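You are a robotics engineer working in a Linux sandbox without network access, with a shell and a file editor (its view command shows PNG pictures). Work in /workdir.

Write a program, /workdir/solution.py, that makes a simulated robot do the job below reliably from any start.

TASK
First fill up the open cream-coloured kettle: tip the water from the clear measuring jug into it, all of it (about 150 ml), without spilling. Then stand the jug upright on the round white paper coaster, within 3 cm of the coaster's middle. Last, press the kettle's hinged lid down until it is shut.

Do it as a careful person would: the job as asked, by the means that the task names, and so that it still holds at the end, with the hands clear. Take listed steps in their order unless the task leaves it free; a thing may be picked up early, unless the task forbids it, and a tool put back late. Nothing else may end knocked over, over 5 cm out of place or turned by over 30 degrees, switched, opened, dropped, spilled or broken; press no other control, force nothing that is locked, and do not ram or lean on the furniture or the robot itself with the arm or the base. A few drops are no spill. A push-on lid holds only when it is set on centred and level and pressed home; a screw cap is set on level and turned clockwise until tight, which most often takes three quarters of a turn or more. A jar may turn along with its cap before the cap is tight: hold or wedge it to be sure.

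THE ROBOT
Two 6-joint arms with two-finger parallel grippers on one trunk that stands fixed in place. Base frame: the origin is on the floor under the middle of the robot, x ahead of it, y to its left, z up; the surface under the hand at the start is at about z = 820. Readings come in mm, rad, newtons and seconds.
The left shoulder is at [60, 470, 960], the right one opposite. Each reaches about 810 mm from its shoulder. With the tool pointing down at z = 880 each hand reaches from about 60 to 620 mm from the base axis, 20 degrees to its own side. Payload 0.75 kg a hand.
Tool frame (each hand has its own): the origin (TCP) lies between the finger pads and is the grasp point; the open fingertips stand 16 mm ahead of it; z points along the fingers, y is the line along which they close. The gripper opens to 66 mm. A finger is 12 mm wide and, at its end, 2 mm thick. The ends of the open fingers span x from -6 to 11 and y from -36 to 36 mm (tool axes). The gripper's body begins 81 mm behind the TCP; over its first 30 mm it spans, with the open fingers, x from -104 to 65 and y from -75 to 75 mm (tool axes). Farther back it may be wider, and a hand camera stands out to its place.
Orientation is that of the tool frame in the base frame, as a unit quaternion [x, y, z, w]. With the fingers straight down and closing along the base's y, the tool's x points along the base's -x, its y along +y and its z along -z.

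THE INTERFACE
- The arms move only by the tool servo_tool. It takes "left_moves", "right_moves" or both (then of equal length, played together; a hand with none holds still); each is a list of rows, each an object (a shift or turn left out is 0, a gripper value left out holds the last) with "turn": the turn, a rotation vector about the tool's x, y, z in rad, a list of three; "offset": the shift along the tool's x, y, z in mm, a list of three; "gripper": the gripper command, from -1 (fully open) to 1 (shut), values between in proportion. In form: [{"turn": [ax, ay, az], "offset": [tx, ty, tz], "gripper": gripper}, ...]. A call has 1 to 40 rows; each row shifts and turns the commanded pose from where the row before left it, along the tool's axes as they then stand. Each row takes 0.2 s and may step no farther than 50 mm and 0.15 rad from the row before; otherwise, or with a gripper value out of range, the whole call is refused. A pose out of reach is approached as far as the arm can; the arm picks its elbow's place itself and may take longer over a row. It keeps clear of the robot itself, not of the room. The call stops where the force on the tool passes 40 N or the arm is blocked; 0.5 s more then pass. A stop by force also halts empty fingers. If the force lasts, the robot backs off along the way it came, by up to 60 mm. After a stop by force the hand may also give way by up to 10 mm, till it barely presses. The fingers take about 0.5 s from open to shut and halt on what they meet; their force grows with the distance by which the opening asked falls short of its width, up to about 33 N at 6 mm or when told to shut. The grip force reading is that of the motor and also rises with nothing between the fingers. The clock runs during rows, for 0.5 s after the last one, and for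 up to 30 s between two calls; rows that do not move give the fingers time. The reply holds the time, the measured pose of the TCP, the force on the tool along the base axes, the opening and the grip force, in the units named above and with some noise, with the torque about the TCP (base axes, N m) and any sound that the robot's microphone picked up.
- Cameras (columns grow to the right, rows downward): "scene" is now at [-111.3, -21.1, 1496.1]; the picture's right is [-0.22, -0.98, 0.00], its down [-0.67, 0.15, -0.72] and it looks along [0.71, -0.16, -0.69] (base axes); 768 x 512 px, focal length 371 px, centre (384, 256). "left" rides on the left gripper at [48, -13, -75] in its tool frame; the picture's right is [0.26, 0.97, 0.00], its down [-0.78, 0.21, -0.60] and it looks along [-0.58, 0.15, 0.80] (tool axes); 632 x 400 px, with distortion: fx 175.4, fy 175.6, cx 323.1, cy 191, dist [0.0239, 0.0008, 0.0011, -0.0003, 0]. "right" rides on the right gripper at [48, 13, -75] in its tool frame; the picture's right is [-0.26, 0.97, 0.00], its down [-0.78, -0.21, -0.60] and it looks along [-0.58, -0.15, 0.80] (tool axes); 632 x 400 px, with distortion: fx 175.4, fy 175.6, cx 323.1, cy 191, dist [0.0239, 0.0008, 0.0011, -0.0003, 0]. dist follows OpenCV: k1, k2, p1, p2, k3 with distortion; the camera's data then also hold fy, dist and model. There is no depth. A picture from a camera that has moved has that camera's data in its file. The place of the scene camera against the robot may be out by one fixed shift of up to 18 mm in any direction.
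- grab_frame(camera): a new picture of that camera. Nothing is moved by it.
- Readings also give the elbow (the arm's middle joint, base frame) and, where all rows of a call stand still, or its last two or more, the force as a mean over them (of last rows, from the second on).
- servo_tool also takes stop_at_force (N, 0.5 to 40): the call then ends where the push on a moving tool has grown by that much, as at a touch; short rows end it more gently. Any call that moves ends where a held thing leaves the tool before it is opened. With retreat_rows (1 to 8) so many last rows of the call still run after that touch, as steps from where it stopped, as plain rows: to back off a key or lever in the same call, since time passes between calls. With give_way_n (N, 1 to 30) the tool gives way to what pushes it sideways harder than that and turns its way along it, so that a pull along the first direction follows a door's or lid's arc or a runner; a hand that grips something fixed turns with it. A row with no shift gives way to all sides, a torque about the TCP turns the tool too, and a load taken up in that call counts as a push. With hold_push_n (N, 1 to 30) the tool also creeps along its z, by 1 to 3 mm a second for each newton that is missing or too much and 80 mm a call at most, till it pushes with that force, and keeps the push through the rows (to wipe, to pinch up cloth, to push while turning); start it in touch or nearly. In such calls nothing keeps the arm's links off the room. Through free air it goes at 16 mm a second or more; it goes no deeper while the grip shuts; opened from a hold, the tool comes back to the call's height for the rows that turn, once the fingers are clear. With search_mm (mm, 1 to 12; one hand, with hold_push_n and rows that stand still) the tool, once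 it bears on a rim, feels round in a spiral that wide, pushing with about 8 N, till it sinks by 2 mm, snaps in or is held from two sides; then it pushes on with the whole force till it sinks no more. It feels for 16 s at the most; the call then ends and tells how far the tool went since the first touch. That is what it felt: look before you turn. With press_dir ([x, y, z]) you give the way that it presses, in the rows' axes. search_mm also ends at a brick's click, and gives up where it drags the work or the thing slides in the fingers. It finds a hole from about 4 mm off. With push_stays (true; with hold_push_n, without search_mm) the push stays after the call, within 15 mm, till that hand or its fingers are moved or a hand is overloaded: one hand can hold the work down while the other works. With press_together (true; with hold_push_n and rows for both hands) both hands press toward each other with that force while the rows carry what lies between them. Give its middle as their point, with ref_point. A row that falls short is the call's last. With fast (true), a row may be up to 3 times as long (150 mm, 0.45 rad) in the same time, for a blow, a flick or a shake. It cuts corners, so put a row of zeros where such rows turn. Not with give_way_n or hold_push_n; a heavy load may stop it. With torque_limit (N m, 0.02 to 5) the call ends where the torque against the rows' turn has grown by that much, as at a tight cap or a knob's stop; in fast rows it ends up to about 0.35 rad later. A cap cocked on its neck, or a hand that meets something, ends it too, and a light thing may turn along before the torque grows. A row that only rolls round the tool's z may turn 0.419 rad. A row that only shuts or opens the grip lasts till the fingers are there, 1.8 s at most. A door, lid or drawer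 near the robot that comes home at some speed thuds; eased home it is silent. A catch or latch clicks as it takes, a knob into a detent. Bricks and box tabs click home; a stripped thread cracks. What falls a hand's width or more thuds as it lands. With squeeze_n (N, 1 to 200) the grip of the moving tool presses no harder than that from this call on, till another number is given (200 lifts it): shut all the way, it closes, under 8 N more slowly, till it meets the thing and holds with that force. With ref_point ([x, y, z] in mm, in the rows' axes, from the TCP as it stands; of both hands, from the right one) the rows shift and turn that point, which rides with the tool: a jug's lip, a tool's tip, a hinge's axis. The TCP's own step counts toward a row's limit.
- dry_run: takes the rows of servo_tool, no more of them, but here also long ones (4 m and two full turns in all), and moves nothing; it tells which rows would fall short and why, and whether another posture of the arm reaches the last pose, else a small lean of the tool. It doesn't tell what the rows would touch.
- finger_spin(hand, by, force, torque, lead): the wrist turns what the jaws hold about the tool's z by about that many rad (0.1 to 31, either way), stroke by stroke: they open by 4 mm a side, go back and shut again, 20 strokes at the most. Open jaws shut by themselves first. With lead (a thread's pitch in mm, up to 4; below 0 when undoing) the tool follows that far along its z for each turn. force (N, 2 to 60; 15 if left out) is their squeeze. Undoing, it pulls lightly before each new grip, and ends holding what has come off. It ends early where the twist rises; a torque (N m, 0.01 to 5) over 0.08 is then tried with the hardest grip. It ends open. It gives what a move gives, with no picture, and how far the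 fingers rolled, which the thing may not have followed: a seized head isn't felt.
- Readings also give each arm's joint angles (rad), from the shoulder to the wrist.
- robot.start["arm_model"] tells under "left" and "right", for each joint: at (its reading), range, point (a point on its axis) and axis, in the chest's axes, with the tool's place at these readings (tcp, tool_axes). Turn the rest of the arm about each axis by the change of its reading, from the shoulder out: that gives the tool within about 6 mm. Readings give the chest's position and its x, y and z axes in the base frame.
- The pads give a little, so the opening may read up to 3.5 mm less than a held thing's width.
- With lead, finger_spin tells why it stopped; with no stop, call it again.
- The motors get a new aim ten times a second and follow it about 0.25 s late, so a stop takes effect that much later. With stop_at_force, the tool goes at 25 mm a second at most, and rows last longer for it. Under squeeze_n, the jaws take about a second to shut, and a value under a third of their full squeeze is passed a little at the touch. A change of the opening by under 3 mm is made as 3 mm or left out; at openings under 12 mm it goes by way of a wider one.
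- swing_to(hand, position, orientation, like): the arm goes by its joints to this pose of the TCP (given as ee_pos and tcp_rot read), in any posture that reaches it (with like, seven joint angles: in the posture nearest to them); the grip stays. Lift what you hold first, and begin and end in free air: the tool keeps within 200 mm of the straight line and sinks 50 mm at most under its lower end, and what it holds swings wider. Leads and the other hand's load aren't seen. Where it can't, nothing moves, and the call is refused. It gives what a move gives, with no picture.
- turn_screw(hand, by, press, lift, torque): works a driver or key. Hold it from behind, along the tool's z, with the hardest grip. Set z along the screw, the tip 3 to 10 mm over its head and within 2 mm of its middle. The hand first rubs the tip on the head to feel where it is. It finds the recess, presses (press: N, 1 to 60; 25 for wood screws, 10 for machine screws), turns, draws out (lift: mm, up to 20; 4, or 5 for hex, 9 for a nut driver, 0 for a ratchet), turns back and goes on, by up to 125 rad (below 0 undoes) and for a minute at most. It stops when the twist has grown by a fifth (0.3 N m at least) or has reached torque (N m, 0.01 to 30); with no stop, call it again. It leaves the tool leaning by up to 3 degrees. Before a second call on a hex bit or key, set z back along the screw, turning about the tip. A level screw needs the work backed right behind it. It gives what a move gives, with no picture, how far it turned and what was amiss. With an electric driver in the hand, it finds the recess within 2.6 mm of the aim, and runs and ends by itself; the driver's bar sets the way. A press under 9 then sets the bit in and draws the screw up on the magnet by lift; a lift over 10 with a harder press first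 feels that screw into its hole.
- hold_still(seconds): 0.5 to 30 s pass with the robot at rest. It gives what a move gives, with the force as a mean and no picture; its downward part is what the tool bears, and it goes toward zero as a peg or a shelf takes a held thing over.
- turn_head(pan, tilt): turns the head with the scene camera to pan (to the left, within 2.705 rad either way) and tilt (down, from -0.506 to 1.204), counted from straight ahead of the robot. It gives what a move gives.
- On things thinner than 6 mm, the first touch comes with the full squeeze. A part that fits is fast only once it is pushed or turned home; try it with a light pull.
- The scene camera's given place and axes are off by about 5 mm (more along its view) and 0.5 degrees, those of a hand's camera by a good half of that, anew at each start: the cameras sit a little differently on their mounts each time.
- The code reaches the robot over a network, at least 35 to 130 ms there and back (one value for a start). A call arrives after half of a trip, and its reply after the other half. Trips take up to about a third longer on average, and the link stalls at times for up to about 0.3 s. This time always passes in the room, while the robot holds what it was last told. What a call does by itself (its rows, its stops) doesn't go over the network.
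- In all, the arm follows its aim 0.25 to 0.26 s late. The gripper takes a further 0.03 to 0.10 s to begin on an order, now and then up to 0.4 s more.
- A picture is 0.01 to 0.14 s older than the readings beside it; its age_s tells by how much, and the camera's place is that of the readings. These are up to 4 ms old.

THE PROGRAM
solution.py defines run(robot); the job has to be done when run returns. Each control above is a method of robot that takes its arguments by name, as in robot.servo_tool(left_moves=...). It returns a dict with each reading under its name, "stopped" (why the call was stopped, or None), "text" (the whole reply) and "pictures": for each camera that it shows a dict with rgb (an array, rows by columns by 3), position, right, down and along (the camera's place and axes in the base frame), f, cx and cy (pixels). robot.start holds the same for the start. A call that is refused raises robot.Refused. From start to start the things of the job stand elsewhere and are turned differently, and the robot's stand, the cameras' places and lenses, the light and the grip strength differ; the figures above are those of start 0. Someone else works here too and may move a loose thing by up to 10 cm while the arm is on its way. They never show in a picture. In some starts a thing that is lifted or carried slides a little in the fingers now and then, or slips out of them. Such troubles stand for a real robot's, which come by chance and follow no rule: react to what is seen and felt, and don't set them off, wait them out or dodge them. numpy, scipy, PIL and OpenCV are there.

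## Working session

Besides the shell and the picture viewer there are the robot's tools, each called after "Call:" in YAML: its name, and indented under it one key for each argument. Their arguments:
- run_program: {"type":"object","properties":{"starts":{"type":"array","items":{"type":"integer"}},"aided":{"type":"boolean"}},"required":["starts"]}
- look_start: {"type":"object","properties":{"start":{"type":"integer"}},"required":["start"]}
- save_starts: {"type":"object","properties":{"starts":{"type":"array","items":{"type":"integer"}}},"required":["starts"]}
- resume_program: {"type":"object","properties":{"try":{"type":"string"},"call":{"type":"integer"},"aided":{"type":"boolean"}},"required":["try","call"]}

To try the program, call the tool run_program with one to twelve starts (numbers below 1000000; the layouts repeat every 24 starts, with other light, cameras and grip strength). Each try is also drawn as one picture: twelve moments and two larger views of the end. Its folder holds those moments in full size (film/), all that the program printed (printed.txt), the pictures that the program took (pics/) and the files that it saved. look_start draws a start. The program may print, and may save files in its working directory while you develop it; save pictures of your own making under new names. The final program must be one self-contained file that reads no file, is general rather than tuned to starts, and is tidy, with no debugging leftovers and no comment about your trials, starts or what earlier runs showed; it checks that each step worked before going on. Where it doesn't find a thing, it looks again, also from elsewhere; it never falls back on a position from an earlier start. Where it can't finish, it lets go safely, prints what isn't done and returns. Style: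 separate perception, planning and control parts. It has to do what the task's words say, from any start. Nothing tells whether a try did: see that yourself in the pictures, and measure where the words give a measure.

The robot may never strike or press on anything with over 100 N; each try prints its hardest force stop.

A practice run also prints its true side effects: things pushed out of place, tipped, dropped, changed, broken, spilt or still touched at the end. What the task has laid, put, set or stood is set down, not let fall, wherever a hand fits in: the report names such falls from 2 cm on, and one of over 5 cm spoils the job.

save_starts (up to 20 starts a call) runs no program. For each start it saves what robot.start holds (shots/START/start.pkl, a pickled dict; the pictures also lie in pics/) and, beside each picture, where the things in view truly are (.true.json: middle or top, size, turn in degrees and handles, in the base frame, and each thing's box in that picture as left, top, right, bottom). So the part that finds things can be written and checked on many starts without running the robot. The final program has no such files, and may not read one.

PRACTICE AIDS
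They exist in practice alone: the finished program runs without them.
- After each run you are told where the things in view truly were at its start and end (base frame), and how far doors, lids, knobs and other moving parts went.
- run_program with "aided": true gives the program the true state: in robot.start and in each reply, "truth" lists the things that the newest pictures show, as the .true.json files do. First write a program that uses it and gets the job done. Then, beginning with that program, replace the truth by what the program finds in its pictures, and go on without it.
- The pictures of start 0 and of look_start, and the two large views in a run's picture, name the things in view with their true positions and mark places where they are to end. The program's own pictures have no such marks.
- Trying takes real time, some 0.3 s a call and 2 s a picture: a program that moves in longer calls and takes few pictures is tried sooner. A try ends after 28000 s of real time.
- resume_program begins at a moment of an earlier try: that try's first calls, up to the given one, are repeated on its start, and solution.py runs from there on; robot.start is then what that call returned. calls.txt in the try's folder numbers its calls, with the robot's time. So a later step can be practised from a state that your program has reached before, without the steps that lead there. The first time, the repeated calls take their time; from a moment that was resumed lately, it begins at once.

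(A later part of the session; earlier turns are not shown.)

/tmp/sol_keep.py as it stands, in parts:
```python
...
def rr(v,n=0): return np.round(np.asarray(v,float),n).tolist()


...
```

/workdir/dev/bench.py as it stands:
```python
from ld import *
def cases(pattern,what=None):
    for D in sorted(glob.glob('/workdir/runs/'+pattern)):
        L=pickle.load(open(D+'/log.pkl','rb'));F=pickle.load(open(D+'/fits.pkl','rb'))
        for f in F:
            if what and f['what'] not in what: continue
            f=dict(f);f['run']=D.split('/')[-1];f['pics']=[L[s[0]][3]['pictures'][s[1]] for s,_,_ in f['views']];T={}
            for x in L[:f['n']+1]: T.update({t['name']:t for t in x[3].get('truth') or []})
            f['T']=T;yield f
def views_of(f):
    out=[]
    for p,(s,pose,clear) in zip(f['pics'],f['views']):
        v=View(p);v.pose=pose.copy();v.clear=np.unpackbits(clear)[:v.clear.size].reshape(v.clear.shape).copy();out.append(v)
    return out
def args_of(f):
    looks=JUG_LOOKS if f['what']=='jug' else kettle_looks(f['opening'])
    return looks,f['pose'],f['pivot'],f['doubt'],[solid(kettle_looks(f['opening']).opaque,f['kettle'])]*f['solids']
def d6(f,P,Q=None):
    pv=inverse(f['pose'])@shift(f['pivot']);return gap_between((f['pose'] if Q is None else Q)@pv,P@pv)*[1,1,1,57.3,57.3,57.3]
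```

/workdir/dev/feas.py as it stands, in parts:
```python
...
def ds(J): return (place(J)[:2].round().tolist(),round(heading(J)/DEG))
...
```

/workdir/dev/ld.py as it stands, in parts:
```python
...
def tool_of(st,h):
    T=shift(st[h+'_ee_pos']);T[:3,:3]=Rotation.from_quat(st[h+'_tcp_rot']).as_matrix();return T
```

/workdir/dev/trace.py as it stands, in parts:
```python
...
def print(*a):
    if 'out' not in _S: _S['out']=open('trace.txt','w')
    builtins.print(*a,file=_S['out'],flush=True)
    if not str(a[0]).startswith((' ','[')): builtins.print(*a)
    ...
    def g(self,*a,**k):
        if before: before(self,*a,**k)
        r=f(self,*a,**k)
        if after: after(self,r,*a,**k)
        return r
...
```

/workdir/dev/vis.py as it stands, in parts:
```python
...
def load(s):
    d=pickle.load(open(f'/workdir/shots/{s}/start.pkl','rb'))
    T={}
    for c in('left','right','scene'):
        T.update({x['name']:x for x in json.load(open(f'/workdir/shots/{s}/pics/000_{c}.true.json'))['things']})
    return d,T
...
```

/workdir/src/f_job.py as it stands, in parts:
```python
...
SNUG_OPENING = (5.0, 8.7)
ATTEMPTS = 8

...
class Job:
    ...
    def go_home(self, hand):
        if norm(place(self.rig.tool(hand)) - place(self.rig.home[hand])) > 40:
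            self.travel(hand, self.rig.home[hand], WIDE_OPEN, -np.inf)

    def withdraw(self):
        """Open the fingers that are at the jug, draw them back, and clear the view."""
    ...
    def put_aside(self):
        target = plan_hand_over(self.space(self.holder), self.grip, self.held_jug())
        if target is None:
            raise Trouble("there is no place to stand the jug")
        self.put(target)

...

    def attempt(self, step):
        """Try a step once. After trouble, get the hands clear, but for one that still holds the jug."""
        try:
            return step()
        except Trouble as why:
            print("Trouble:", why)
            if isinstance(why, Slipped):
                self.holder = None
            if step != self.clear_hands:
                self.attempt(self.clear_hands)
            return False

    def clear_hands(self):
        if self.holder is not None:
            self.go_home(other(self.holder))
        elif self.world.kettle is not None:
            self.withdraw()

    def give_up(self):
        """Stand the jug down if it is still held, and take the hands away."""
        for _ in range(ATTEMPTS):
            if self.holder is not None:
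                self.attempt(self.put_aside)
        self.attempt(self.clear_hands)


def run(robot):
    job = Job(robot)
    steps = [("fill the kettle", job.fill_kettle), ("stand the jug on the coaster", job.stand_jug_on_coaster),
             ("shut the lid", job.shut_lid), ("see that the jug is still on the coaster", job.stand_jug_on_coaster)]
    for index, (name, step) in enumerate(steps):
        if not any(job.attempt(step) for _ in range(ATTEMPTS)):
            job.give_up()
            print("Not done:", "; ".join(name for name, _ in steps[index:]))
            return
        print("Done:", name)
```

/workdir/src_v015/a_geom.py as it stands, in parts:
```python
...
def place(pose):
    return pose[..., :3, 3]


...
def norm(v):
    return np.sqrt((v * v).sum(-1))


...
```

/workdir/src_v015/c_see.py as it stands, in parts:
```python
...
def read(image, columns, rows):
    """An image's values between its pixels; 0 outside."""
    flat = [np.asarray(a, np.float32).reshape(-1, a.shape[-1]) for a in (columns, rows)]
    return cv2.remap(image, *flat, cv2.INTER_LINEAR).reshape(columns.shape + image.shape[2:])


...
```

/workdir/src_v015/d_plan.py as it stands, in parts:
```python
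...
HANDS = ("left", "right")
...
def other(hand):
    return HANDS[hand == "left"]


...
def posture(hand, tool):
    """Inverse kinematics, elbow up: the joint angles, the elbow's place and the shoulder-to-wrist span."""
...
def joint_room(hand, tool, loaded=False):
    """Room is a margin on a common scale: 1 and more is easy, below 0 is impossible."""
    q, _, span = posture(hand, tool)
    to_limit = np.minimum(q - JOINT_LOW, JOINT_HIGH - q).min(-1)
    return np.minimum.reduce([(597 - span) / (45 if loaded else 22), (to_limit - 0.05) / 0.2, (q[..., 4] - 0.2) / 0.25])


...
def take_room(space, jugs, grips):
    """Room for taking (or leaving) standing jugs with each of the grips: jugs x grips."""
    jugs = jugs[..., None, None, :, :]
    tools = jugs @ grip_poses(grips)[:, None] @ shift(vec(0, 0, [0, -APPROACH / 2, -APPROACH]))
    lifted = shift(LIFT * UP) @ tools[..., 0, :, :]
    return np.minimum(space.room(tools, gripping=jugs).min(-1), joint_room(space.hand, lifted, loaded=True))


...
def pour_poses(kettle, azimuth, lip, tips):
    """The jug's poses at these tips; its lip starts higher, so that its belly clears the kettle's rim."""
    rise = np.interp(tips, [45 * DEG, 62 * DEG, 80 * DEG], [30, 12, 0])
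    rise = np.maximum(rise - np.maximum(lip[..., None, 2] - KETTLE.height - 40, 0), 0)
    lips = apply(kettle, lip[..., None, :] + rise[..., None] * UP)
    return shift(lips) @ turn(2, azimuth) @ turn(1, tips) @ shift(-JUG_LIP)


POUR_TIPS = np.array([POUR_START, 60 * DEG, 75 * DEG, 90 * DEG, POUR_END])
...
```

View /workdir/runs/016_start205/film.png

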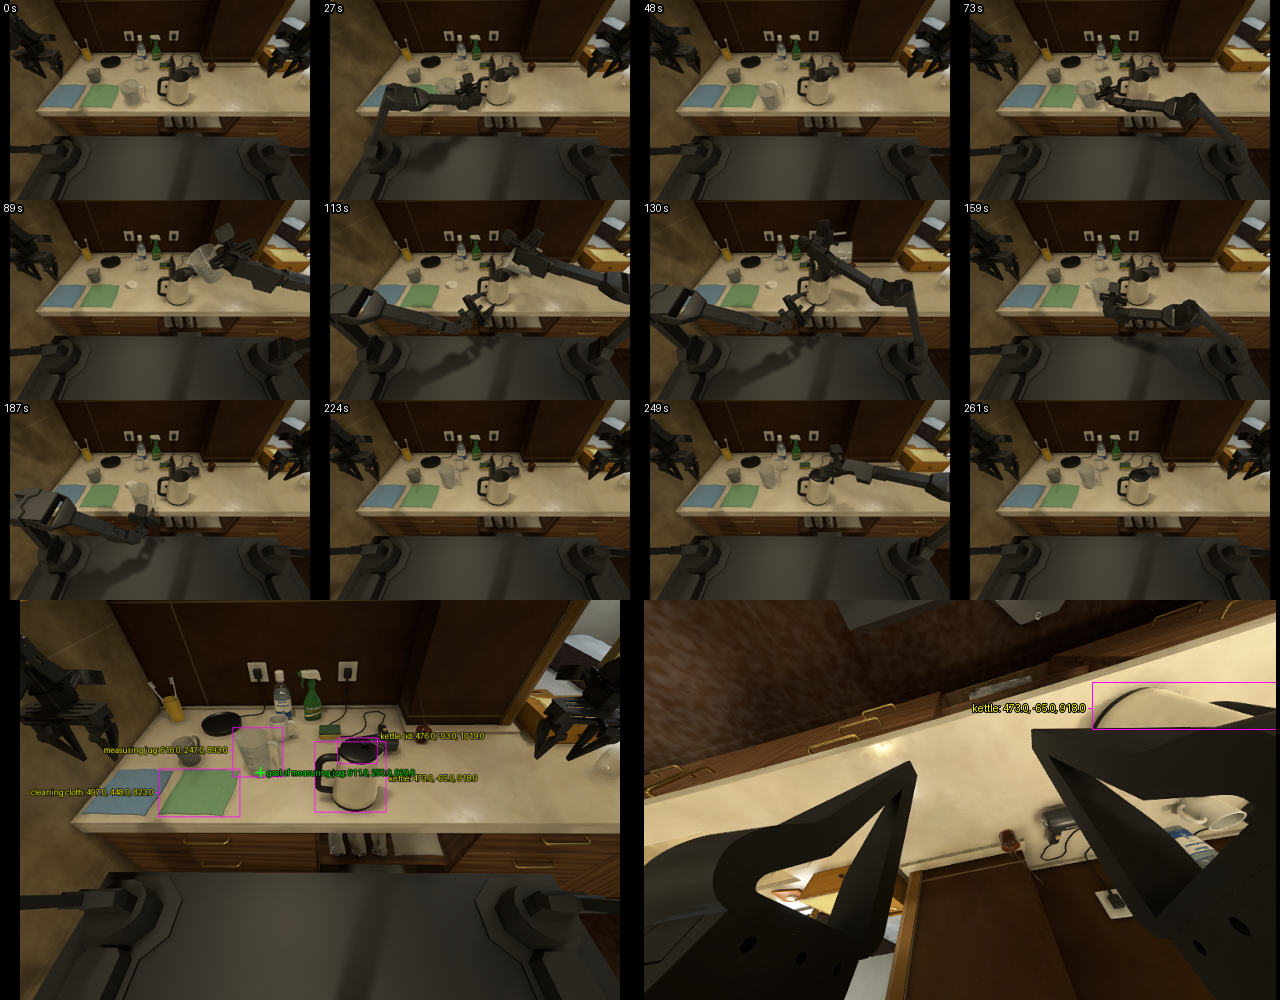

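```bash
cd /workdir/dev; cat k3.py | head -30; cat > k7.py <<'E'
from bench import *
D='/workdir/runs/'+sys.argv[1]; L=pickle.load(open(D+'/log.pkl','rb')); h=sys.argv[2]
a,b=int(sys.argv[3]),int(sys.argv[4])
for i in range(a,b):
    n,t,k,d=L[i]
    if n!='servo_tool': continue
    T=tool_of(d,h); q,el,sp=posture(h,T)
    print(i,t,'rows',len(k.get(h+'_moves',[])),'tcp',rr(place(T)),'span',rr(sp),'q',rr(q,2),'F',rr(d[h+'_contact_force']),'elbow',rr(d[h+'_elbow']),d['stopped'] and d['stopped'][:20])
    print('    ',[rr(r['offset']) for r in k.get(h+'_moves',[])[:8]])
    if d['stopped']: print(d['text'][:700])
E
python3 k7.py 016_start205 right 38 55; sed -n 40,64p ../runs/016_start205/trace.txt | cut -c1-170
```

```text
# joint rates & span in every call; which were stopped
from ld import *
import re
rows=[]
for D in sorted(glob.glob('/workdir/runs/01[123]_*')):
    L=pickle.load(open(D+'/log.pkl','rb'));st=L[0][3];aim={h:tool_of(st,h) for h in HANDS}
    for i,(n,t,k,d) in enumerate(L):
        if n=='servo_tool':
            for h in HANDS:
                if h+'_moves' in k:
                    P=[aim[h]]
                    for r in k[h+'_moves']: P.append(P[-1]@twist(np.r_[r.get('offset',[0,0,0]),r.get('turn',[0,0,0])]))
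                    P=np.array(P);q,_,span=posture(h,P);aim[h]=P[-1]
                    dq=wrap(np.diff(q,axis=0))/0.2
                    stop=re.search(r'row (\d+)',d['stopped'] or '')
                    if d['stopped'] or 'out of reach' in d['text']: aim[h]=tool_of(d,h)
                    m=int(stop.group(1)) if stop else len(dq)
                    bend=q[1:,2]-ELBOW_CRANK
                    e=np.abs(dq[:m,2]-0.0*dq[:m,1])/np.sin(bend[:m])
                    j=e.argmax()
                    rows.append((e[j],D[-11:],i,t,h,int(span[j+1]),dq[j].round(2),'STOP' if stop and 'force' in d['stopped'] else '',np.round(d[h+'_contact_force']),int(span[:m+1].max()),d[h+'_grip_width']))
        if 'left_ee_pos' in d: st=d
rows.sort(key=lambda r:-r[0])
for r in rows[:25]: print(round(r[0],2),*r[1:])
print()
for r in rows:
    if r[7]: print(round(r[0],2),*r[1:])
print()
for r in sorted(rows,key=lambda r:-norm(r[8]))[:25]: print(round(r[0],2),*r[1:])
38 steer_in rows 5 tcp [400.0, 124.0, 937.0] span 520.0 q [1.23, 0.82, 1.28, -1.95, 0.73, 2.22] F [-7.0, -17.0, 5.0] elbow [147.0, -224.0, 1120.0] None
     [[-1.0, -0.0, 3.0], [-1.0, -1.0, 6.0], [-1.0, -1.0, 6.0], [-1.0, -0.0, 3.0], [0.0, 0.0, -0.0]]
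40 steer_in rows 14 tcp [446.0, 149.0, 927.0] span 560.0 q [1.17, 1.0, 0.98, -1.89, 0.65, 2.1] F [-10.0, -21.0, 5.0] elbow [171.0, -208.0, 1073.0] None
     [[0.0, -0.0, 2.0], [0.0, -0.0, 3.0], [0.0, -0.0, 5.0], [0.0, -0.0, 5.0], [0.0, -0.0, 5.0], [0.0, -0.0, 5.0], [0.0, -0.0, 5.0], [0.0, -0.0, 5.0]]
42 steer_in rows 4 tcp [448.0, 148.0, 927.0] span 560.0 q [1.17, 1.0, 0.98, -1.89, 0.65, 2.1] F [-6.0, -12.0, 4.0] elbow [172.0, -209.0, 1073.0] None
     [[-0.0, 0.0, 0.0], [-0.0, 0.0, 0.0], [-0.0, 0.0, 0.0], [-0.0, 0.0, 0.0]]
44 steer_in rows 7 tcp [448.0, 148.0, 956.0] span 561.0 q [1.17, 0.94, 0.97, -1.78, 0.63, 1.95] F [3.0, 8.0, -13.0] elbow [169.0, -214.0, 1088.0] None
     [[-15.0, 1.0, -2.0], [-18.0, 1.0, -2.0], [-21.0, 1.0, -3.0], [-10.0, 0.0, -1.0], [-7.0, 0.0, -1.0], [-3.0, 0.0, -0.0], [0.0, -0.0, 0.0]]
45 steer_in rows 4 tcp [448.0, 149.0, 958.0] span 561.0 q [1.17, 0.94, 0.97, -1.8, 0.62, 1.97] F [12.0, 29.0, -17.0] elbow [169.0, -215.0, 1088.0] None
     [[-3.0, 0.0, -0.0], [-5.0, 0.0, -1.0], [-3.0, 0.0, -0.0], [0.0, -0.0, -0.0]]
48 carry rows 31 tcp [437.0, 147.0, 949.0] span 559.0 q [1.19, 0.94, 0.99, -1.73, 0.66, 1.89] F [-8.0, -17.0, 0.0] elbow [163.0, -212.0, 1089.0] stopped in row 4 (ri
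     [[4.0, 1.0, -1.0], [1.0, 3.0, -6.0], [-2.0, 5.0, -9.0], [-8.0, 2.0, -9.0], [-7.0, 1.0, -9.0], [-7.0, 1.0, -9.0], [-6.0, -2.0, -9.0], [-6.0, -2.0, -9.0]]
clock: 76.0
left_ee_pos: [279.2, 474.0, 1162.9]
left_tcp_rot: [0.024, 1.0, -0.01, -0.001]
left_contact_force: [-1.4, -1.2, -2.0]
left_torque: [0.04, -0.32, 0.05]
left_grip_width: 65.7
left_finger_force: 0.0
left_joint angles: [-0.035, -0.4, 0.0, 1.62, 0.019, 1.925, -0.077]
left_elbow: [-1.9, 467.9, 1259.9]
right_ee_pos: [437.3, 147.3, 948.6]
right_tcp_rot: [-0.21, 0.74, 0.158, 0.62]
right_contact_force: [-7.5, -17.2, 0.3]
right_torque: [-0.17, -0.13, -0.3]
right_grip_width: 6.3
right_finger_force: 21.4
right_joint angles: [1.19, 0.941, 0.0, 0.986, -1.73, 0.661, 1.887]
right_elbow: [163.1, -212.0, 1088.8]
right joints allow a turn about the tool's z of: [1.047, -4.887]
chest position: [-0.1, 
50 carry rows 30 tcp [432.0, 143.0, 940.0] span 556.0 q [1.2, 0.93, 1.01, -1.71, 0.69, 1.88] F [-8.0, -15.0, 0.0] elbow [160.0, -212.0, 1090.0] stopped in row 4 (ri
     [[-14.0, -0.0, -4.0], [-17.0, -0.0, -8.0], [-19.0, -0.0, -11.0], [-6.0, -0.0, -8.0], [-6.0, -1.0, -9.0], [-6.0, -2.0, -9.0], [-6.0, -2.0, -9.0], [-7.0, -3.0, -9.0]]
clock: 78.7
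left_ee_pos: [279.1, 474.0, 1163.0]
left_tcp_rot: [0.024, 1.0, -0.01, -0.001]
left_contact_force: [-0.3, -0.8, -2.0]
left_torque: [0.02, -0.26, 0.04]
left_grip_width: 65.7
left_finger_force: 0.1
left_joint angles: [-0.035, -0.4, 0.0, 1.62, 0.019, 1.925, -0.077]
left_elbow: [-1.9, 467.9, 1259.9]
right_ee_pos: [431.9, 143.4, 939.9]
right_tcp_rot: [-0.21, 0.746, 0.146, 0.615]
right_contact_force: [-8.5, -15.2, 0.4]
right_torque: [-0.07, -0.19, -0.2]
right_grip_width: 6.3
right_finger_force: 21.5
right_joint angles: [1.201, 0.935, 0.0, 1.011, -1.712, 0.686, 1.876]
right_elbow: [160.1, -212.1, 1090.0]
right joints allow a turn about the tool's z of: [1.047, -4.887]
chest position: [-0
52 carry rows 29 tcp [420.0, 137.0, 942.0] span 551.0 q [1.22, 0.9, 1.05, -1.66, 0.73, 1.83] F [-4.0, -7.0, -0.0] elbow [153.0, -214.0, 1099.0] stopped in row 6 (ri
     [[-1.0, 0.0, -1.0], [-18.0, 0.0, -8.0], [-21.0, 0.0, -11.0], [-21.0, -0.0, -11.0], [-8.0, -1.0, -9.0], [-7.0, -2.0, -9.0], [-7.0, -2.0, -9.0], [-7.0, -4.0, -10.0]]
clock: 81.7
left_ee_pos: [279.1, 474.0, 1163.1]
left_tcp_rot: [0.024, 1.0, -0.01, -0.001]
left_contact_force: [0.1, -0.4, -1.2]
left_torque: [0.02, -0.27, 0.01]
left_grip_width: 65.7
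left_finger_force: 0.0
left_joint angles: [-0.035, -0.4, 0.0, 1.62, 0.019, 1.927, -0.077]
left_elbow: [-1.9, 467.9, 1259.9]
right_ee_pos: [420.2, 136.7, 942.3]
right_tcp_rot: [-0.209, 0.753, 0.126, 0.611]
right_contact_force: [-3.5, -6.7, -0.1]
right_torque: [-0.02, -0.02, -0.26]
right_grip_width: 6.3
right_finger_force: 21.1
right_joint angles: [1.223, 0.902, 0.0, 1.054, -1.665, 0.731, 1.833]
right_elbow: [153.1, -214.2, 1099.0]
right joints allow a turn about the tool's z of: [1.222, -4.887]
chest position: [-
54 carry rows 29 tcp [384.0, -255.0, 1237.0] span 419.0 q [1.1, -0.24, 1.81, -1.42, 1.3, 0.91] F [-3.0, -1.0, -0.0] elbow [54.0, -482.0, 1266.0] None
     [[-2.0, -0.0, -0.0], [-19.0, -3.0, -7.0], [-22.0, -4.0, -9.0], [-20.0, -5.0, -9.0], [-9.0, -5.0, -7.0], [-9.0, -5.0, -7.0], [-9.0, -7.0, -9.0], [-9.0, -7.0, -9.0]]
[24 t31.0] touch_down 
      25 follow left err [0.4, -0.5, -1.1, -0.0, 0.3, -0.1] lag [1.0, -2.0, 4.0] F [-5.0, 8.0, 1.0] w 5.9
      26 play left z 919.7 lag [0.0, -2.0, -0.0] F [-6.0, 9.0, 5.0] w 5.9
      27 play left z 918.9 lag [-1.0, -1.0, -6.0] F [-6.0, 12.0, 9.0] w 5.9
[27 t34.8] withdraw 
      28 play left z 919.0 lag [-1.0, -1.0, -6.0] F [-3.0, 4.0, 1.0] w 29.8
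      29 follow left err [1.1, 2.2, -4.1, -0.3, 0.2, 0.1] lag [-2.0, -4.0, 19.0] F [-0.0, 4.0, -7.0] w 29.8
[29 t39.7] travel ('left', [300.0, 470.0, 1158.0], [-0.01, 0.0, -1.0])
      31 follow left err [-0.3, 0.6, 3.3, 0.2, -0.9, 0.0] lag [-3.0, -1.0, 0.0] F [10.0, -1.0, 9.0] w 65.7
[31 t49.5] fill_kettle 
    32 world K [502.0, -113.0, -82.0] J [435.0, 200.0, 120.0] C [643.0, 239.0, 0.0] CHANGED
      lid_raised 0.51
[32 t49.5] fetch_jug 
[32 t49.5] reach_for_jug 
[32 t49.5] travel ('right', [382.0, 63.0, 943.0], [0.85, 0.49, -0.21])
      33 follow right err [3.4, -0.4, 3.8, 0.1, -0.6, 0.1] lag [-3.0, 0.0, 0.0] F [1.0, 0.0, 6.0] w 30.0
    34 world K [502.0, -112.0, -82.0] J [435.0, 200.0, 120.0] C [643.0, 238.0, 0.0] 
      35 locate jug x1 q0.49 [-37.1, 29.9, 8.9, 2.3, -1.0, 1.2]
[35 t58.4] take right g[1]
[35 t58.4] steer_in 
      36 follow right err [-1.2, -3.0, -4.2, -0.6, 0.3, -0.5] lag [-2.0, 3.0, 4.0] F [-6.0, -17.0, 4.0] w 30.0
      37 locate jug x1 q0.61 [-4.9, -6.7, 1.7, 0.8, -0.7, 0.3]
      38 follow right err [-2.7, 1.8, -1.2, -0.3, 0.2, 0.4] lag [1.0, 2.0, 6.0] F [-7.0, -17.0, 5.0] w 30.0
      39 locate jug x1 q0.54 [0.2, 0.2, -1.2, 0.2, -0.4, 0.0]
      40 follow right err [-0.6, 1.3, 0.5, 0.3, -0.3, 0.1] lag [1.0, 0.0, 5.0] F [-10.0, -21.0, 5.0] w 29.8
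```

```bash
cd /workdir/dev; cat feas.py; cat > k8.py <<'E'
from bench import *
for D in sorted(glob.glob('/workdir/runs/'+sys.argv[1])):
    L=pickle.load(open(D+'/log.pkl','rb')); best={}; F=(0,)
    for i,(n,t,k,d) in enumerate(L):
        if n!='servo_tool': continue
        for h in HANDS:
            if h+'_moves' in k:
                T=tool_of(d,h); q,el,sp=posture(h,T); key=(h[0],'L' if 2<d[h+'_grip_width']<12 else 'e')
                best[key]=max(best.get(key,(0,)),(int(sp),t[:8]))
                F=max(F,(int(norm(np.array(d[h+'_contact_force'],float))),int(sp),t,key))
    print(D.split('/')[-1],{''.join(k):v for k,v in sorted(best.items())},F)
E
python3 k8.py '01[56]_*'
```

```text
from ld import *
def gi(g): return [i for i,x in enumerate(HANDLE_GRIPS+RIM_GRIPS) if x is g][0]
def ds(J): return (place(J)[:2].round().tolist(),round(heading(J)/DEG))
for s in map(int,sys.argv[1:] or range(24)):
  st=vis.load(s)[0];t=time.time();out=[];v=View(st["pictures"]["scene"]);w=World();w.update(v);w.chart_counter(v);out.append('%d spots %d mugs'%(len(w.spots),len(w.mugs)))
  if w.coaster is None: out.append('no coaster');w.coaster=shift(layout(s)[2])
  try:
    p=plan_pour(w)
    if p.target is not None:
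        out.append(f'STAGE {p.hand} g{gi(p.grip)} {ds(w.jug)}->{ds(p.target)}');w.jug=p.target;p=plan_pour(w)
    h,g,_=p;S=Space(h,w);J=w.jug;JL=shift(LIFT*UP)@J;po=choose_pour(S,g,JL);ww=pour_worth(S,[po],[g])[0,0]
    P0=pour_poses(w.kettle,po.azimuth,po.lip,POUR_TIPS)[0]
    path,room=S.carry_path(g.pose,JL,P0)
    out.append(f'pour {h} g{gi(g)} take {take_room(S,J,[g])[0]:.1f} w{ww:.2f} m{po.margin:.0f} route {room:.1f}')
    tg=plan_onto_coaster(S,g,P0)
    if tg is None:
        tg=plan_hand_over(S,g,P0);out.append(f'down {ds(tg)}');w.jug=tg
        m=plan_to_coaster(w);out.append(f'{m.hand} g{gi(m.grip)} {ds(m.target)} take {take_room(Space(m.hand,w),np.array([tg,m.target]),[m.grip])[:,0].round(1)}');w.jug=m.target
    else: out.append(f'coaster {ds(tg)} {take_room(S,tg,[g])[0]:.1f}');w.jug=tg
    c=plan_lid(w,{h:tool_of(st,h) for h in HANDS});out.append('lid '+c[0])
  except Exception as e: out.append(repr(e))
  print(s,' | '.join(out),round(time.time()-t,1),flush=True)
015_start101 {'lL': (584, 'post_obs'), 'le': (501, 'steer_in'), 're': (557, 'shut_lid')} (33, 584, 'post_observer', ('l', 'L'))
015_start102 {'lL': (533, 'post_obs'), 'le': (450, 'withdraw'), 're': (573, 'shut_lid')} (25, 568, 'press_lid', ('r', 'e'))
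015_start103 {'lL': (440, 'steer_in'), 'le': (556, 'post_obs'), 'rL': (535, 'post_obs'), 're': (595, 'shut_lid')} (34, 574, 'shut_lid', ('r', 'e'))
015_start104 {'lL': (576, 'post_obs'), 'le': (560, 'steer_in'), 'rL': (511, 'steer_in'), 're': (603, 'press_li')} (26, 551, 'steer_in', ('l', 'e'))
015_start105 {'lL': (581, 'post_obs'), 'le': (469, 'withdraw'), 're': (557, 'shut_lid')} (32, 581, 'post_observer', ('l', 'L'))
015_start106 {'lL': (508, 'carry'), 'le': (537, 'post_obs'), 'rL': (523, 'post_obs'), 're': (580, 'shut_lid')} (26, 563, 'shut_lid', ('r', 'e'))
015_start12 {'lL': (540, 'carry'), 'le': (563, 'steer_in'), 'rL': (532, 'touch_do'), 're': (576, 'shut_lid')} (28, 552, 'steer_in', ('l', 'e'))
015_start14 {'lL': (581, 'post_obs'), 'le': (583, 'steer_in'), 're': (593, 'press_li')} (32, 593, 'press_lid', ('r', 'e'))
015_start18 {'lL': (575, 'post_obs'), 'le': (520, 'reach_fo'), 're': (566, 'press_li')} (31, 575, 'post_observer', ('l', 'L'))
015_start19 {'lL': (557, 'carry'), 'le': (563, 'post_obs'), 'rL': (545, 'touch_do'), 're': (582, 'shut_lid')} (28, 556, 'shut_lid', ('r', 'e'))
015_start21 {'lL': (528, 'steer_in'), 'le': (528, 'steer_in'), 'rL': (536, 'steer_in'), 're': (591, 'shut_lid')} (27, 565, 'shut_lid', ('r', 'e'))
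015_start22 {'le': (465, 'post_obs'), 'rL': (588, 'touch_do'), 're': (590, 'shut_lid')} (32, 590, 'shut_lid', ('r', 'e'))
016_start200 {'lL': (570, 'post_obs'), 'le': (555, 'reach_fo'), 'rL': (508, 'steer_in'), 're': (591, 'press_li')} (26, 591, 'press_lid', ('r', 'e'))
016_start201 {'lL': (555, 'post_obs'), 'le': (466, 'withdraw'), 're': (559, 'shut_lid')} (23, 533, 'post_observer', ('l', 'L'))
016_start202 {'lL': (514, 'touch_do'), 'le': (551, 'post_obs'), 'rL': (556, 'post_obs'), 're': (573, 'shut_lid')} (26, 573, 'shut_lid', ('r', 'e'))
016_start203 {'lL': (585, 'post_obs'), 'le': (510, 'steer_in'), 're': (550, 'shut_lid')} (35, 579, 'post_observer', ('l', 'L'))
016_start204 {'lL': (545, 'carry'), 'le': (546, 'post_obs'), 'rL': (526, 'carry'), 're': (580, 'shut_lid')} (28, 552, 'shut_lid', ('r', 'e'))
016_start205 {'lL': (497, 'touch_do'), 'le': (503, 'withdraw'), 'rL': (591, 'post_obs'), 're': (582, 'shut_lid')} (35, 560, 'steer_in', ('r', 'L'))
016_start206 {'lL': (565, 'post_obs'), 'le': (526, 'steer_in'), 're': (600, 'press_li')} (31, 600, 'press_lid', ('r', 'e'))
016_start207 {'lL': (573, 'post_obs'), 'le': (460, 'withdraw'), 're': (569, 'shut_lid')} (29, 563, 'press_lid', ('r', 'e'))
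016_start208 {'lL': (430, 'steer_in'), 'le': (559, 'post_obs'), 'rL': (528, 'post_obs'), 're': (588, 'shut_lid')} (27, 588, 'shut_lid', ('r', 'e'))
016_start209 {'lL': (584, 'post_obs'), 'le': (474, 'withdraw'), 're': (589, 'shut_lid')} (33, 584, 'post_observer', ('l', 'L'))
016_start210 {'lL': (568, 'post_obs'), 'le': (519, 'reach_fo'), 're': (562, 'press_li')} (31, 568, 'post_observer', ('l', 'L'))
016_start211 {'lL': (526, 'carry'), 'le': (545, 'post_obs'), 'rL': (533, 'steer_in'), 're': (583, 'shut_lid')} (28, 556, 'shut_lid', ('r', 'e'))
```

```bash
cd /workdir/dev; cat ld.py; export OMP_NUM_THREADS=1 OPENBLAS_NUM_THREADS=1
python3 - <<'E'
s=open('feas.py').read()
s=s.replace("def ds(J)","def sp(h,J,g): return int(posture(h,J@g.pose)[2].max())\ndef ds(J)")
s=s.replace("{ds(w.jug)}->{ds(p.target)}')","{ds(w.jug)}->{ds(p.target)} sp {sp(p.hand,w.jug,p.grip)},{sp(p.hand,p.target,p.grip)}')")
s=s.replace("route {room:.1f}')","route {room:.1f} sp {sp(h,J,g)},{sp(h,pour_poses(w.kettle,po.azimuth,po.lip,POUR_TIPS),g)}')")
s=s.replace("[:,0].round(1)}')","[:,0].round(1)} sp {sp(m.hand,tg,m.grip)},{sp(m.hand,m.target,m.grip)}')")
s=s.replace("{take_room(S,tg,[g])[0]:.1f}')","{take_room(S,tg,[g])[0]:.1f} sp {sp(h,tg,g)}')")
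open('feas.py','w').write(s)
E
(python3 feas.py $(seq 0 11) > /tmp/fa1.txt &  python3 feas.py $(seq 12 23) > /tmp/fa2.txt; wait); cat /tmp/fa1.txt /tmp/fa2.txt | cut -d'|' -f2- | nl -v0
```

```text
import sys,glob,time;sys.path.insert(0,'/workdir/dev')
exec(''.join(open(f).read() for f in sorted(glob.glob('/workdir/src/[a-c]_*.py'))))
try: exec(''.join(open(f).read() for f in sorted(glob.glob('/workdir/src/[d-y]_*.py'))))
except Exception as e: print('LATER PARTS',repr(e))
exec(open('/workdir/dev/aid.py').read())
import vis,pickle,json
def layout(s):
    T={}
    for k in (s%24,s%24+24):
        if k<40: T.update(vis.load(k)[1])
    J=true_jug(T['measuring jug']);K=true_kettle(T['kettle'])
    c=T.get('right coaster',{}).get('top',[600,250,820])
    return J,K,np.array(c),T
def draw(view,pic,items,R=None,Z=3,label=''):
    im=(255*(pic['rgb'][:,:,::-1]/255.)**0.75).astype(np.uint8)
    pts=[np.transpose(view.pixels(m.points,p)) for m,p in items]
    if R:
        c=np.concatenate(pts);c=np.round((c.min(0)+c.max(0))/2)-R
        im=cv2.warpAffine(im,np.array([[Z,0,-c[0]*Z],[0,Z,-c[1]*Z]],float),(int(2*R*Z),int(2*R*Z)),flags=cv2.INTER_CUBIC)
    else:
        c=np.zeros(2);im=cv2.warpAffine(im,np.array([[Z,0,0],[0,Z,0]],float),(int(im.shape[1]*Z),int(im.shape[0]*Z)),flags=cv2.INTER_CUBIC)
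    for P in pts:
        for u in np.clip((P-c)*Z,-9999,9999): cv2.circle(im,(int(u[0]*8),int(u[1]*8)),8,(0,0,255),-1,cv2.LINE_AA,3)
    cv2.putText(im,label,(4,16),0,0.5,(0,255,255),1)
    return im
def frames(run):
    """(index, tag, camera, picture, truth dict, latest readings)"""
    L=pickle.load(open(glob.glob(f'/workdir/runs/{run}*/log.pkl')[0],'rb'));T={}
    for i,(n,t,k,d) in enumerate(L):
        if 'left_ee_pos' in d: st=d
        T=dict(T);T.update({x['name']:x for x in d.get('truth') or []})
        for c,p in (d.get('pictures') or {}).items(): yield i,t,c,p,T,st
def tool_of(st,h):
    T=shift(st[h+'_ee_pos']);T[:3,:3]=Rotation.from_quat(st[h+'_tcp_rot']).as_matrix();return T
     0	 pour right g1 take 1.0 w0.87 m21 route 2.2 sp 550,562 | down ([369.0, 166.0], 105) | left g1 ([661.0, 220.0], 90) take [1.2 1.2] sp 467,537 | lid right 3.4
     1	 pour right g1 take 1.1 w1.00 m29 route 1.5 sp 464,441 | down ([474.0, 32.0], 75) | left g1 ([721.0, 200.0], 40) take [1.2 1.2] sp 522,504 | lid right 4.1
     2	 pour left g1 take 1.2 w1.00 m29 route 1.4 sp 388,560 | coaster ([489.0, 222.0], 0) 1.2 sp 341 | lid right 3.4
     3	 pour left g1 take 1.2 w0.80 m19 route 1.3 sp 379,553 | coaster ([587.0, 271.0], 20) 1.2 sp 379 | lid right 3.3
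     4	 pour right g1 take 1.2 w1.00 m29 route 1.5 sp 505,496 | down ([359.0, 119.0], 90) | left g1 ([662.0, 168.0], 80) take [1.2 1.2] sp 457,539 | lid right 3.6
     5	 STAGE left g1 ([402.0, 90.0], 91)->([362.0, 90.0], 0) sp 502,283 | pour right g10 take 0.7 w0.96 m24 route 1.5 sp 440,453 | down ([402.0, 90.0], -45) | left g9 ([624.0, 171.0], -50) take [1.1 1.2] sp 469,501 | lid right 5.9
     6	 pour left g2 take 0.5 w0.96 m24 route 1.5 sp 417,574 | coaster ([602.0, 330.0], 10) 0.7 sp 422 | lid right 3.0
     7	 pour right g1 take 1.2 w0.80 m19 route 2.4 sp 421,550 | down ([331.0, 39.0], 60) | left g1 ([577.0, 192.0], 70) take [1.2 1.2] sp 422,431 | lid right 3.2
     8	 STAGE left g1 ([347.0, 133.0], 91)->([347.0, 133.0], 0) sp 444,244 | pour right g10 take 0.7 w0.68 m17 route 1.5 sp 472,526 | down ([347.0, 133.0], -45) | left g9 ([565.0, 165.0], -50) take [1.1 1.2] sp 413,465 | lid right 5.1
     9	 no coaster | pour left g1 take 1.2 w0.96 m24 route 1.4 sp 419,563 | coaster ([566.0, 258.0], 10) 1.1 sp 384 | lid right 3.1
    10	 no coaster | pour right g1 take 1.2 w0.80 m19 route 2.2 sp 516,568 | down ([425.0, 109.0], 90) | left g1 ([600.0, 250.0], 90) take [1.2 1.2] sp 487,471 | lid right 3.2
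    11	 pour left g0 take 0.9 w0.59 m30 route 0.5 sp 502,589 | coaster ([558.0, 151.0], 20) 1.2 sp 386 | lid right 3.5
    12	 STAGE left g1 ([468.0, 137.0], 91)->([468.0, 137.0], 0) sp 483,347 | pour right g9 take 1.2 w1.00 m29 route 1.3 sp 524,489 | down ([428.0, 97.0], -45) | left g10 ([747.0, 207.0], -80) take [0.7 0.5] sp 468,539 | lid right 4.8
    13	 no coaster | STAGE left g1 ([471.0, 223.0], 91)->([431.0, 183.0], 105) sp 411,475 | pour right g1 take 0.6 w1.00 m29 route 1.4 sp 557,571 | down ([431.0, 183.0], 105) | left g1 ([611.0, 250.0], 90) take [0.6 1.2] sp 475,479 | lid right 4.4
    14	 STAGE left g37 ([508.0, 91.0], 91)->([348.0, 91.0], 150) sp 550,509 | pour left g8 take 1.1 w0.99 m31 route 0.9 sp 532,576 | coaster ([654.0, 217.0], -80) 1.2 sp 435 | lid right 4.5
    15	 pour left g1 take 1.2 w0.80 m19 route 1.3 sp 354,567 | coaster ([613.0, 348.0], 20) 1.2 sp 401 | lid right 3.1
    16	 pour right g1 take 1.2 w1.00 m29 route 1.8 sp 529,517 | down ([300.0, 153.0], 90) | left g1 ([621.0, 266.0], 40) take [1.2 1.2] sp 412,388 | lid right 3.9
    17	 pour left g1 take 1.2 w0.87 m21 route 1.4 sp 401,557 | coaster ([496.0, 172.0], 0) 1.2 sp 359 | lid right 3.3
    18	 no coaster | STAGE left g36 ([437.0, 152.0], 91)->([437.0, 152.0], 75) sp 464,462 | pour left g1 take 1.0 w0.87 m21 route 1.6 sp 397,574 | coaster ([570.0, 162.0], 0) 1.2 sp 433 | lid right 4.0
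    19	 no coaster | STAGE left g1 ([498.0, 215.0], 93)->([338.0, 175.0], 105) sp 438,449 | pour right g1 take 1.2 w0.99 m26 route 1.3 sp 520,506 | down ([338.0, 175.0], 105) | left g1 ([600.0, 250.0], 90) take [1.2 1.2] sp 449,471 | lid right 4.7
    20	 pour left g1 take 1.2 w0.99 m31 route 1.5 sp 386,577 | coaster ([598.0, 340.0], 50) 0.9 sp 343 | lid right 3.1
    21	 pour right g1 take 1.0 w1.00 m31 route 1.3 sp 548,514 | down ([497.0, 115.0], 90) | left g1 ([633.0, 284.0], 90) take [1.2 1.2] sp 512,475 | lid right 4.0
    22	 pour right g1 take 0.9 w1.00 m31 route 1.6 sp 509,510 | down ([281.0, 135.0], 105) | left g1 ([490.0, 196.0], 90) take [1.2 1.2] sp 477,439 | lid right 3.8
    23	 no coaster | pour right g1 take 0.8 w1.00 m29 route 1.8 sp 540,442 | down ([407.0, 146.0], 90) | left g1 ([600.0, 250.0], 90) take [1.  1.2] sp 446,471 | lid right 3.8
```

```bash
cd /workdir/dev; export OMP_NUM_THREADS=1 OPENBLAS_NUM_THREADS=1
sed -i 's|(597 - span) / (45 if loaded else 22)|(597 - span) / (70 if loaded else 22)|' ../src/d_plan.py
(python3 feas.py $(seq 0 11) > /tmp/fb1.txt &  python3 feas.py $(seq 12 23) > /tmp/fb2.txt; wait); for k in a b; do cat /tmp/f${k}1.txt /tmp/f${k}2.txt | cut -d'|' -f2- | sed 's/ [0-9.]*$//; s/take [^s]*//g' | nl -v0 > /tmp/f$k.txt; done; diff /tmp/fa.txt /tmp/fb.txt
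```

```text
1c1
<      0	 pour right g1 sp 550,562 | down ([369.0, 166.0], 105) | left g1 ([661.0, 220.0], 90) sp 467,537 | lid right
---
>      0	 pour right g0 sp 550,568 | down ([369.0, 166.0], 105) | left g1 ([661.0, 220.0], 80) sp 467,505 | lid right
5c5
<      4	 pour right g1 sp 505,496 | down ([359.0, 119.0], 90) | left g1 ([662.0, 168.0], 80) sp 457,539 | lid right
---
>      4	 pour right g1 sp 505,496 | down ([359.0, 119.0], 90) | left g1 ([662.0, 168.0], 70) sp 457,511 | lid right
9c9
<      8	 STAGE left g1 ([347.0, 133.0], 91)->([347.0, 133.0], 0) sp 444,244 | pour right g10 sp 472,526 | down ([347.0, 133.0], -45) | left g9 ([565.0, 165.0], -50) sp 413,465 | lid right
---
>      8	 STAGE left g1 ([347.0, 133.0], 91)->([347.0, 133.0], 0) sp 444,244 | pour right g10 sp 472,526 | down ([347.0, 133.0], 0) | left g1 ([565.0, 165.0], 0) sp 244,428 | lid right
15c15
<     14	 STAGE left g37 ([508.0, 91.0], 91)->([348.0, 91.0], 150) sp 550,509 | pour left g8 sp 532,576 | coaster ([654.0, 217.0], -80) 1.2 sp 435 | lid right
---
>     14	 STAGE left g45 ([508.0, 91.0], 91)->([388.0, 91.0], 165) sp 494,509 | pour left g8 sp 516,576 | coaster ([654.0, 217.0], -80) 1.2 sp 435 | lid right
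17c17
<     16	 pour right g1 sp 529,517 | down ([300.0, 153.0], 90) | left g1 ([621.0, 266.0], 40) sp 412,388 | lid right
---
>     16	 pour right g1 sp 529,517 | down ([300.0, 153.0], 105) | left g1 ([621.0, 266.0], 40) sp 462,388 | lid right
22c22
<     21	 pour right g1 sp 548,514 | down ([497.0, 115.0], 90) | left g1 ([633.0, 284.0], 90) sp 512,475 | lid right
---
>     21	 pour right g1 sp 548,514 | down ([457.0, 75.0], 90) | left g1 ([633.0, 284.0], 90) sp 530,475 | lid right
24c24
<     23	 no coaster | pour right g1 sp 540,442 | down ([407.0, 146.0], 90) | left g1 ([600.0, 250.0], 90) sp 446,471 | lid right
---
>     23	 no coaster | pour right g1 sp 540,442 | down ([367.0, 146.0], 90) | left g1 ([600.0, 250.0], 90) sp 433,471 | lid right
```

```bash
cd /workdir; sed -i 's|(597 - span) / (70 if loaded else 22)|(597 - span) / (45 if loaded else 22)|' src/d_plan.py
python3 - <<'E'
p='src/f_job.py'; s=open(p).read()
old=s[s.index('    def attempt(self, step):'):s.index('def run(robot):')]
new='''    def attempt(self, step):
        """Get the hands clear, but for one that holds the jug, and try a step once."""
        try:
            if self.holder is not None:
                self.go_home(other(self.holder))
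            elif self.world.kettle is not None:
                self.withdraw()
            return step()
        except Trouble as why:
            print("Trouble:", why)
            if isinstance(why, Slipped):
                self.holder = None
            return False

    def accomplish(self, step):
        return any(self.attempt(step) for _ in range(ATTEMPTS))

    def let_go(self):
        """Stand the jug down if it is still held."""
        if self.holder is not None:
            self.put_aside()
        return self.holder is None


'''
s=s.replace(old,new)
s=s.replace('''        if not any(job.attempt(step) for _ in range(ATTEMPTS)):
            job.give_up()
''','''        if not job.accomplish(step):
            job.accomplish(job.let_go)
''')
s=s.replace("ATTEMPTS = 8","ATTEMPTS = 12")
open(p,'w').write(s)
E
./build.sh dev; tail -45 src/f_job.py; python3 -c "
import random; random.seed(5)
print([random.randrange(20,41000)*24+l for l in (20,21,22,23,0,1,2,3,4,5,6,7)])"
```

```text
            self.take_bearings(hand, kettle_looks(world.opening), kettle, FAR_DOUBT)
        self.travel(hand, shift(LID_HOVER * UP) @ poses[0], 0)
        self.glance_at_kettle(kettle)
        rig.reach(hand, poses[0], 8)
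        pressed_home = self.press_lid(hand, poses)
        rig.follow(hand, shift(80 * UP) @ poses[-1], 60, 0.3, False)
        self.go_home(hand)
        return pressed_home and lid_raised(self.survey(), world.kettle) < max(0.75 * raised_before, SURE)

    # ---- coping with trouble

    def attempt(self, step):
        """Get the hands clear, but for one that holds the jug, and try a step once."""
        try:
            if self.holder is not None:
                self.go_home(other(self.holder))
            elif self.world.kettle is not None:
                self.withdraw()
            return step()
        except Trouble as why:
            print("Trouble:", why)
            if isinstance(why, Slipped):
                self.holder = None
            return False

    def accomplish(self, step):
        return any(self.attempt(step) for _ in range(ATTEMPTS))

    def let_go(self):
        """Stand the jug down if it is still held."""
        if self.holder is not None:
            self.put_aside()
        return self.holder is None


def run(robot):
    job = Job(robot)
    steps = [("fill the kettle", job.fill_kettle), ("stand the jug on the coaster", job.stand_jug_on_coaster),
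             ("shut the lid", job.shut_lid), ("see that the jug is still on the coaster", job.stand_jug_on_coaster)]
    for index, (name, step) in enumerate(steps):
        if not job.accomplish(step):
            job.accomplish(job.let_go)
            print("Not done:", "; ".join(name for name, _ in steps[index:]))
            return
        print("Done:", name)
[980228, 402261, 564406, 834167, 46080, 732841, 392186, 82035, 247180, 178541, 585246, 738247]
```

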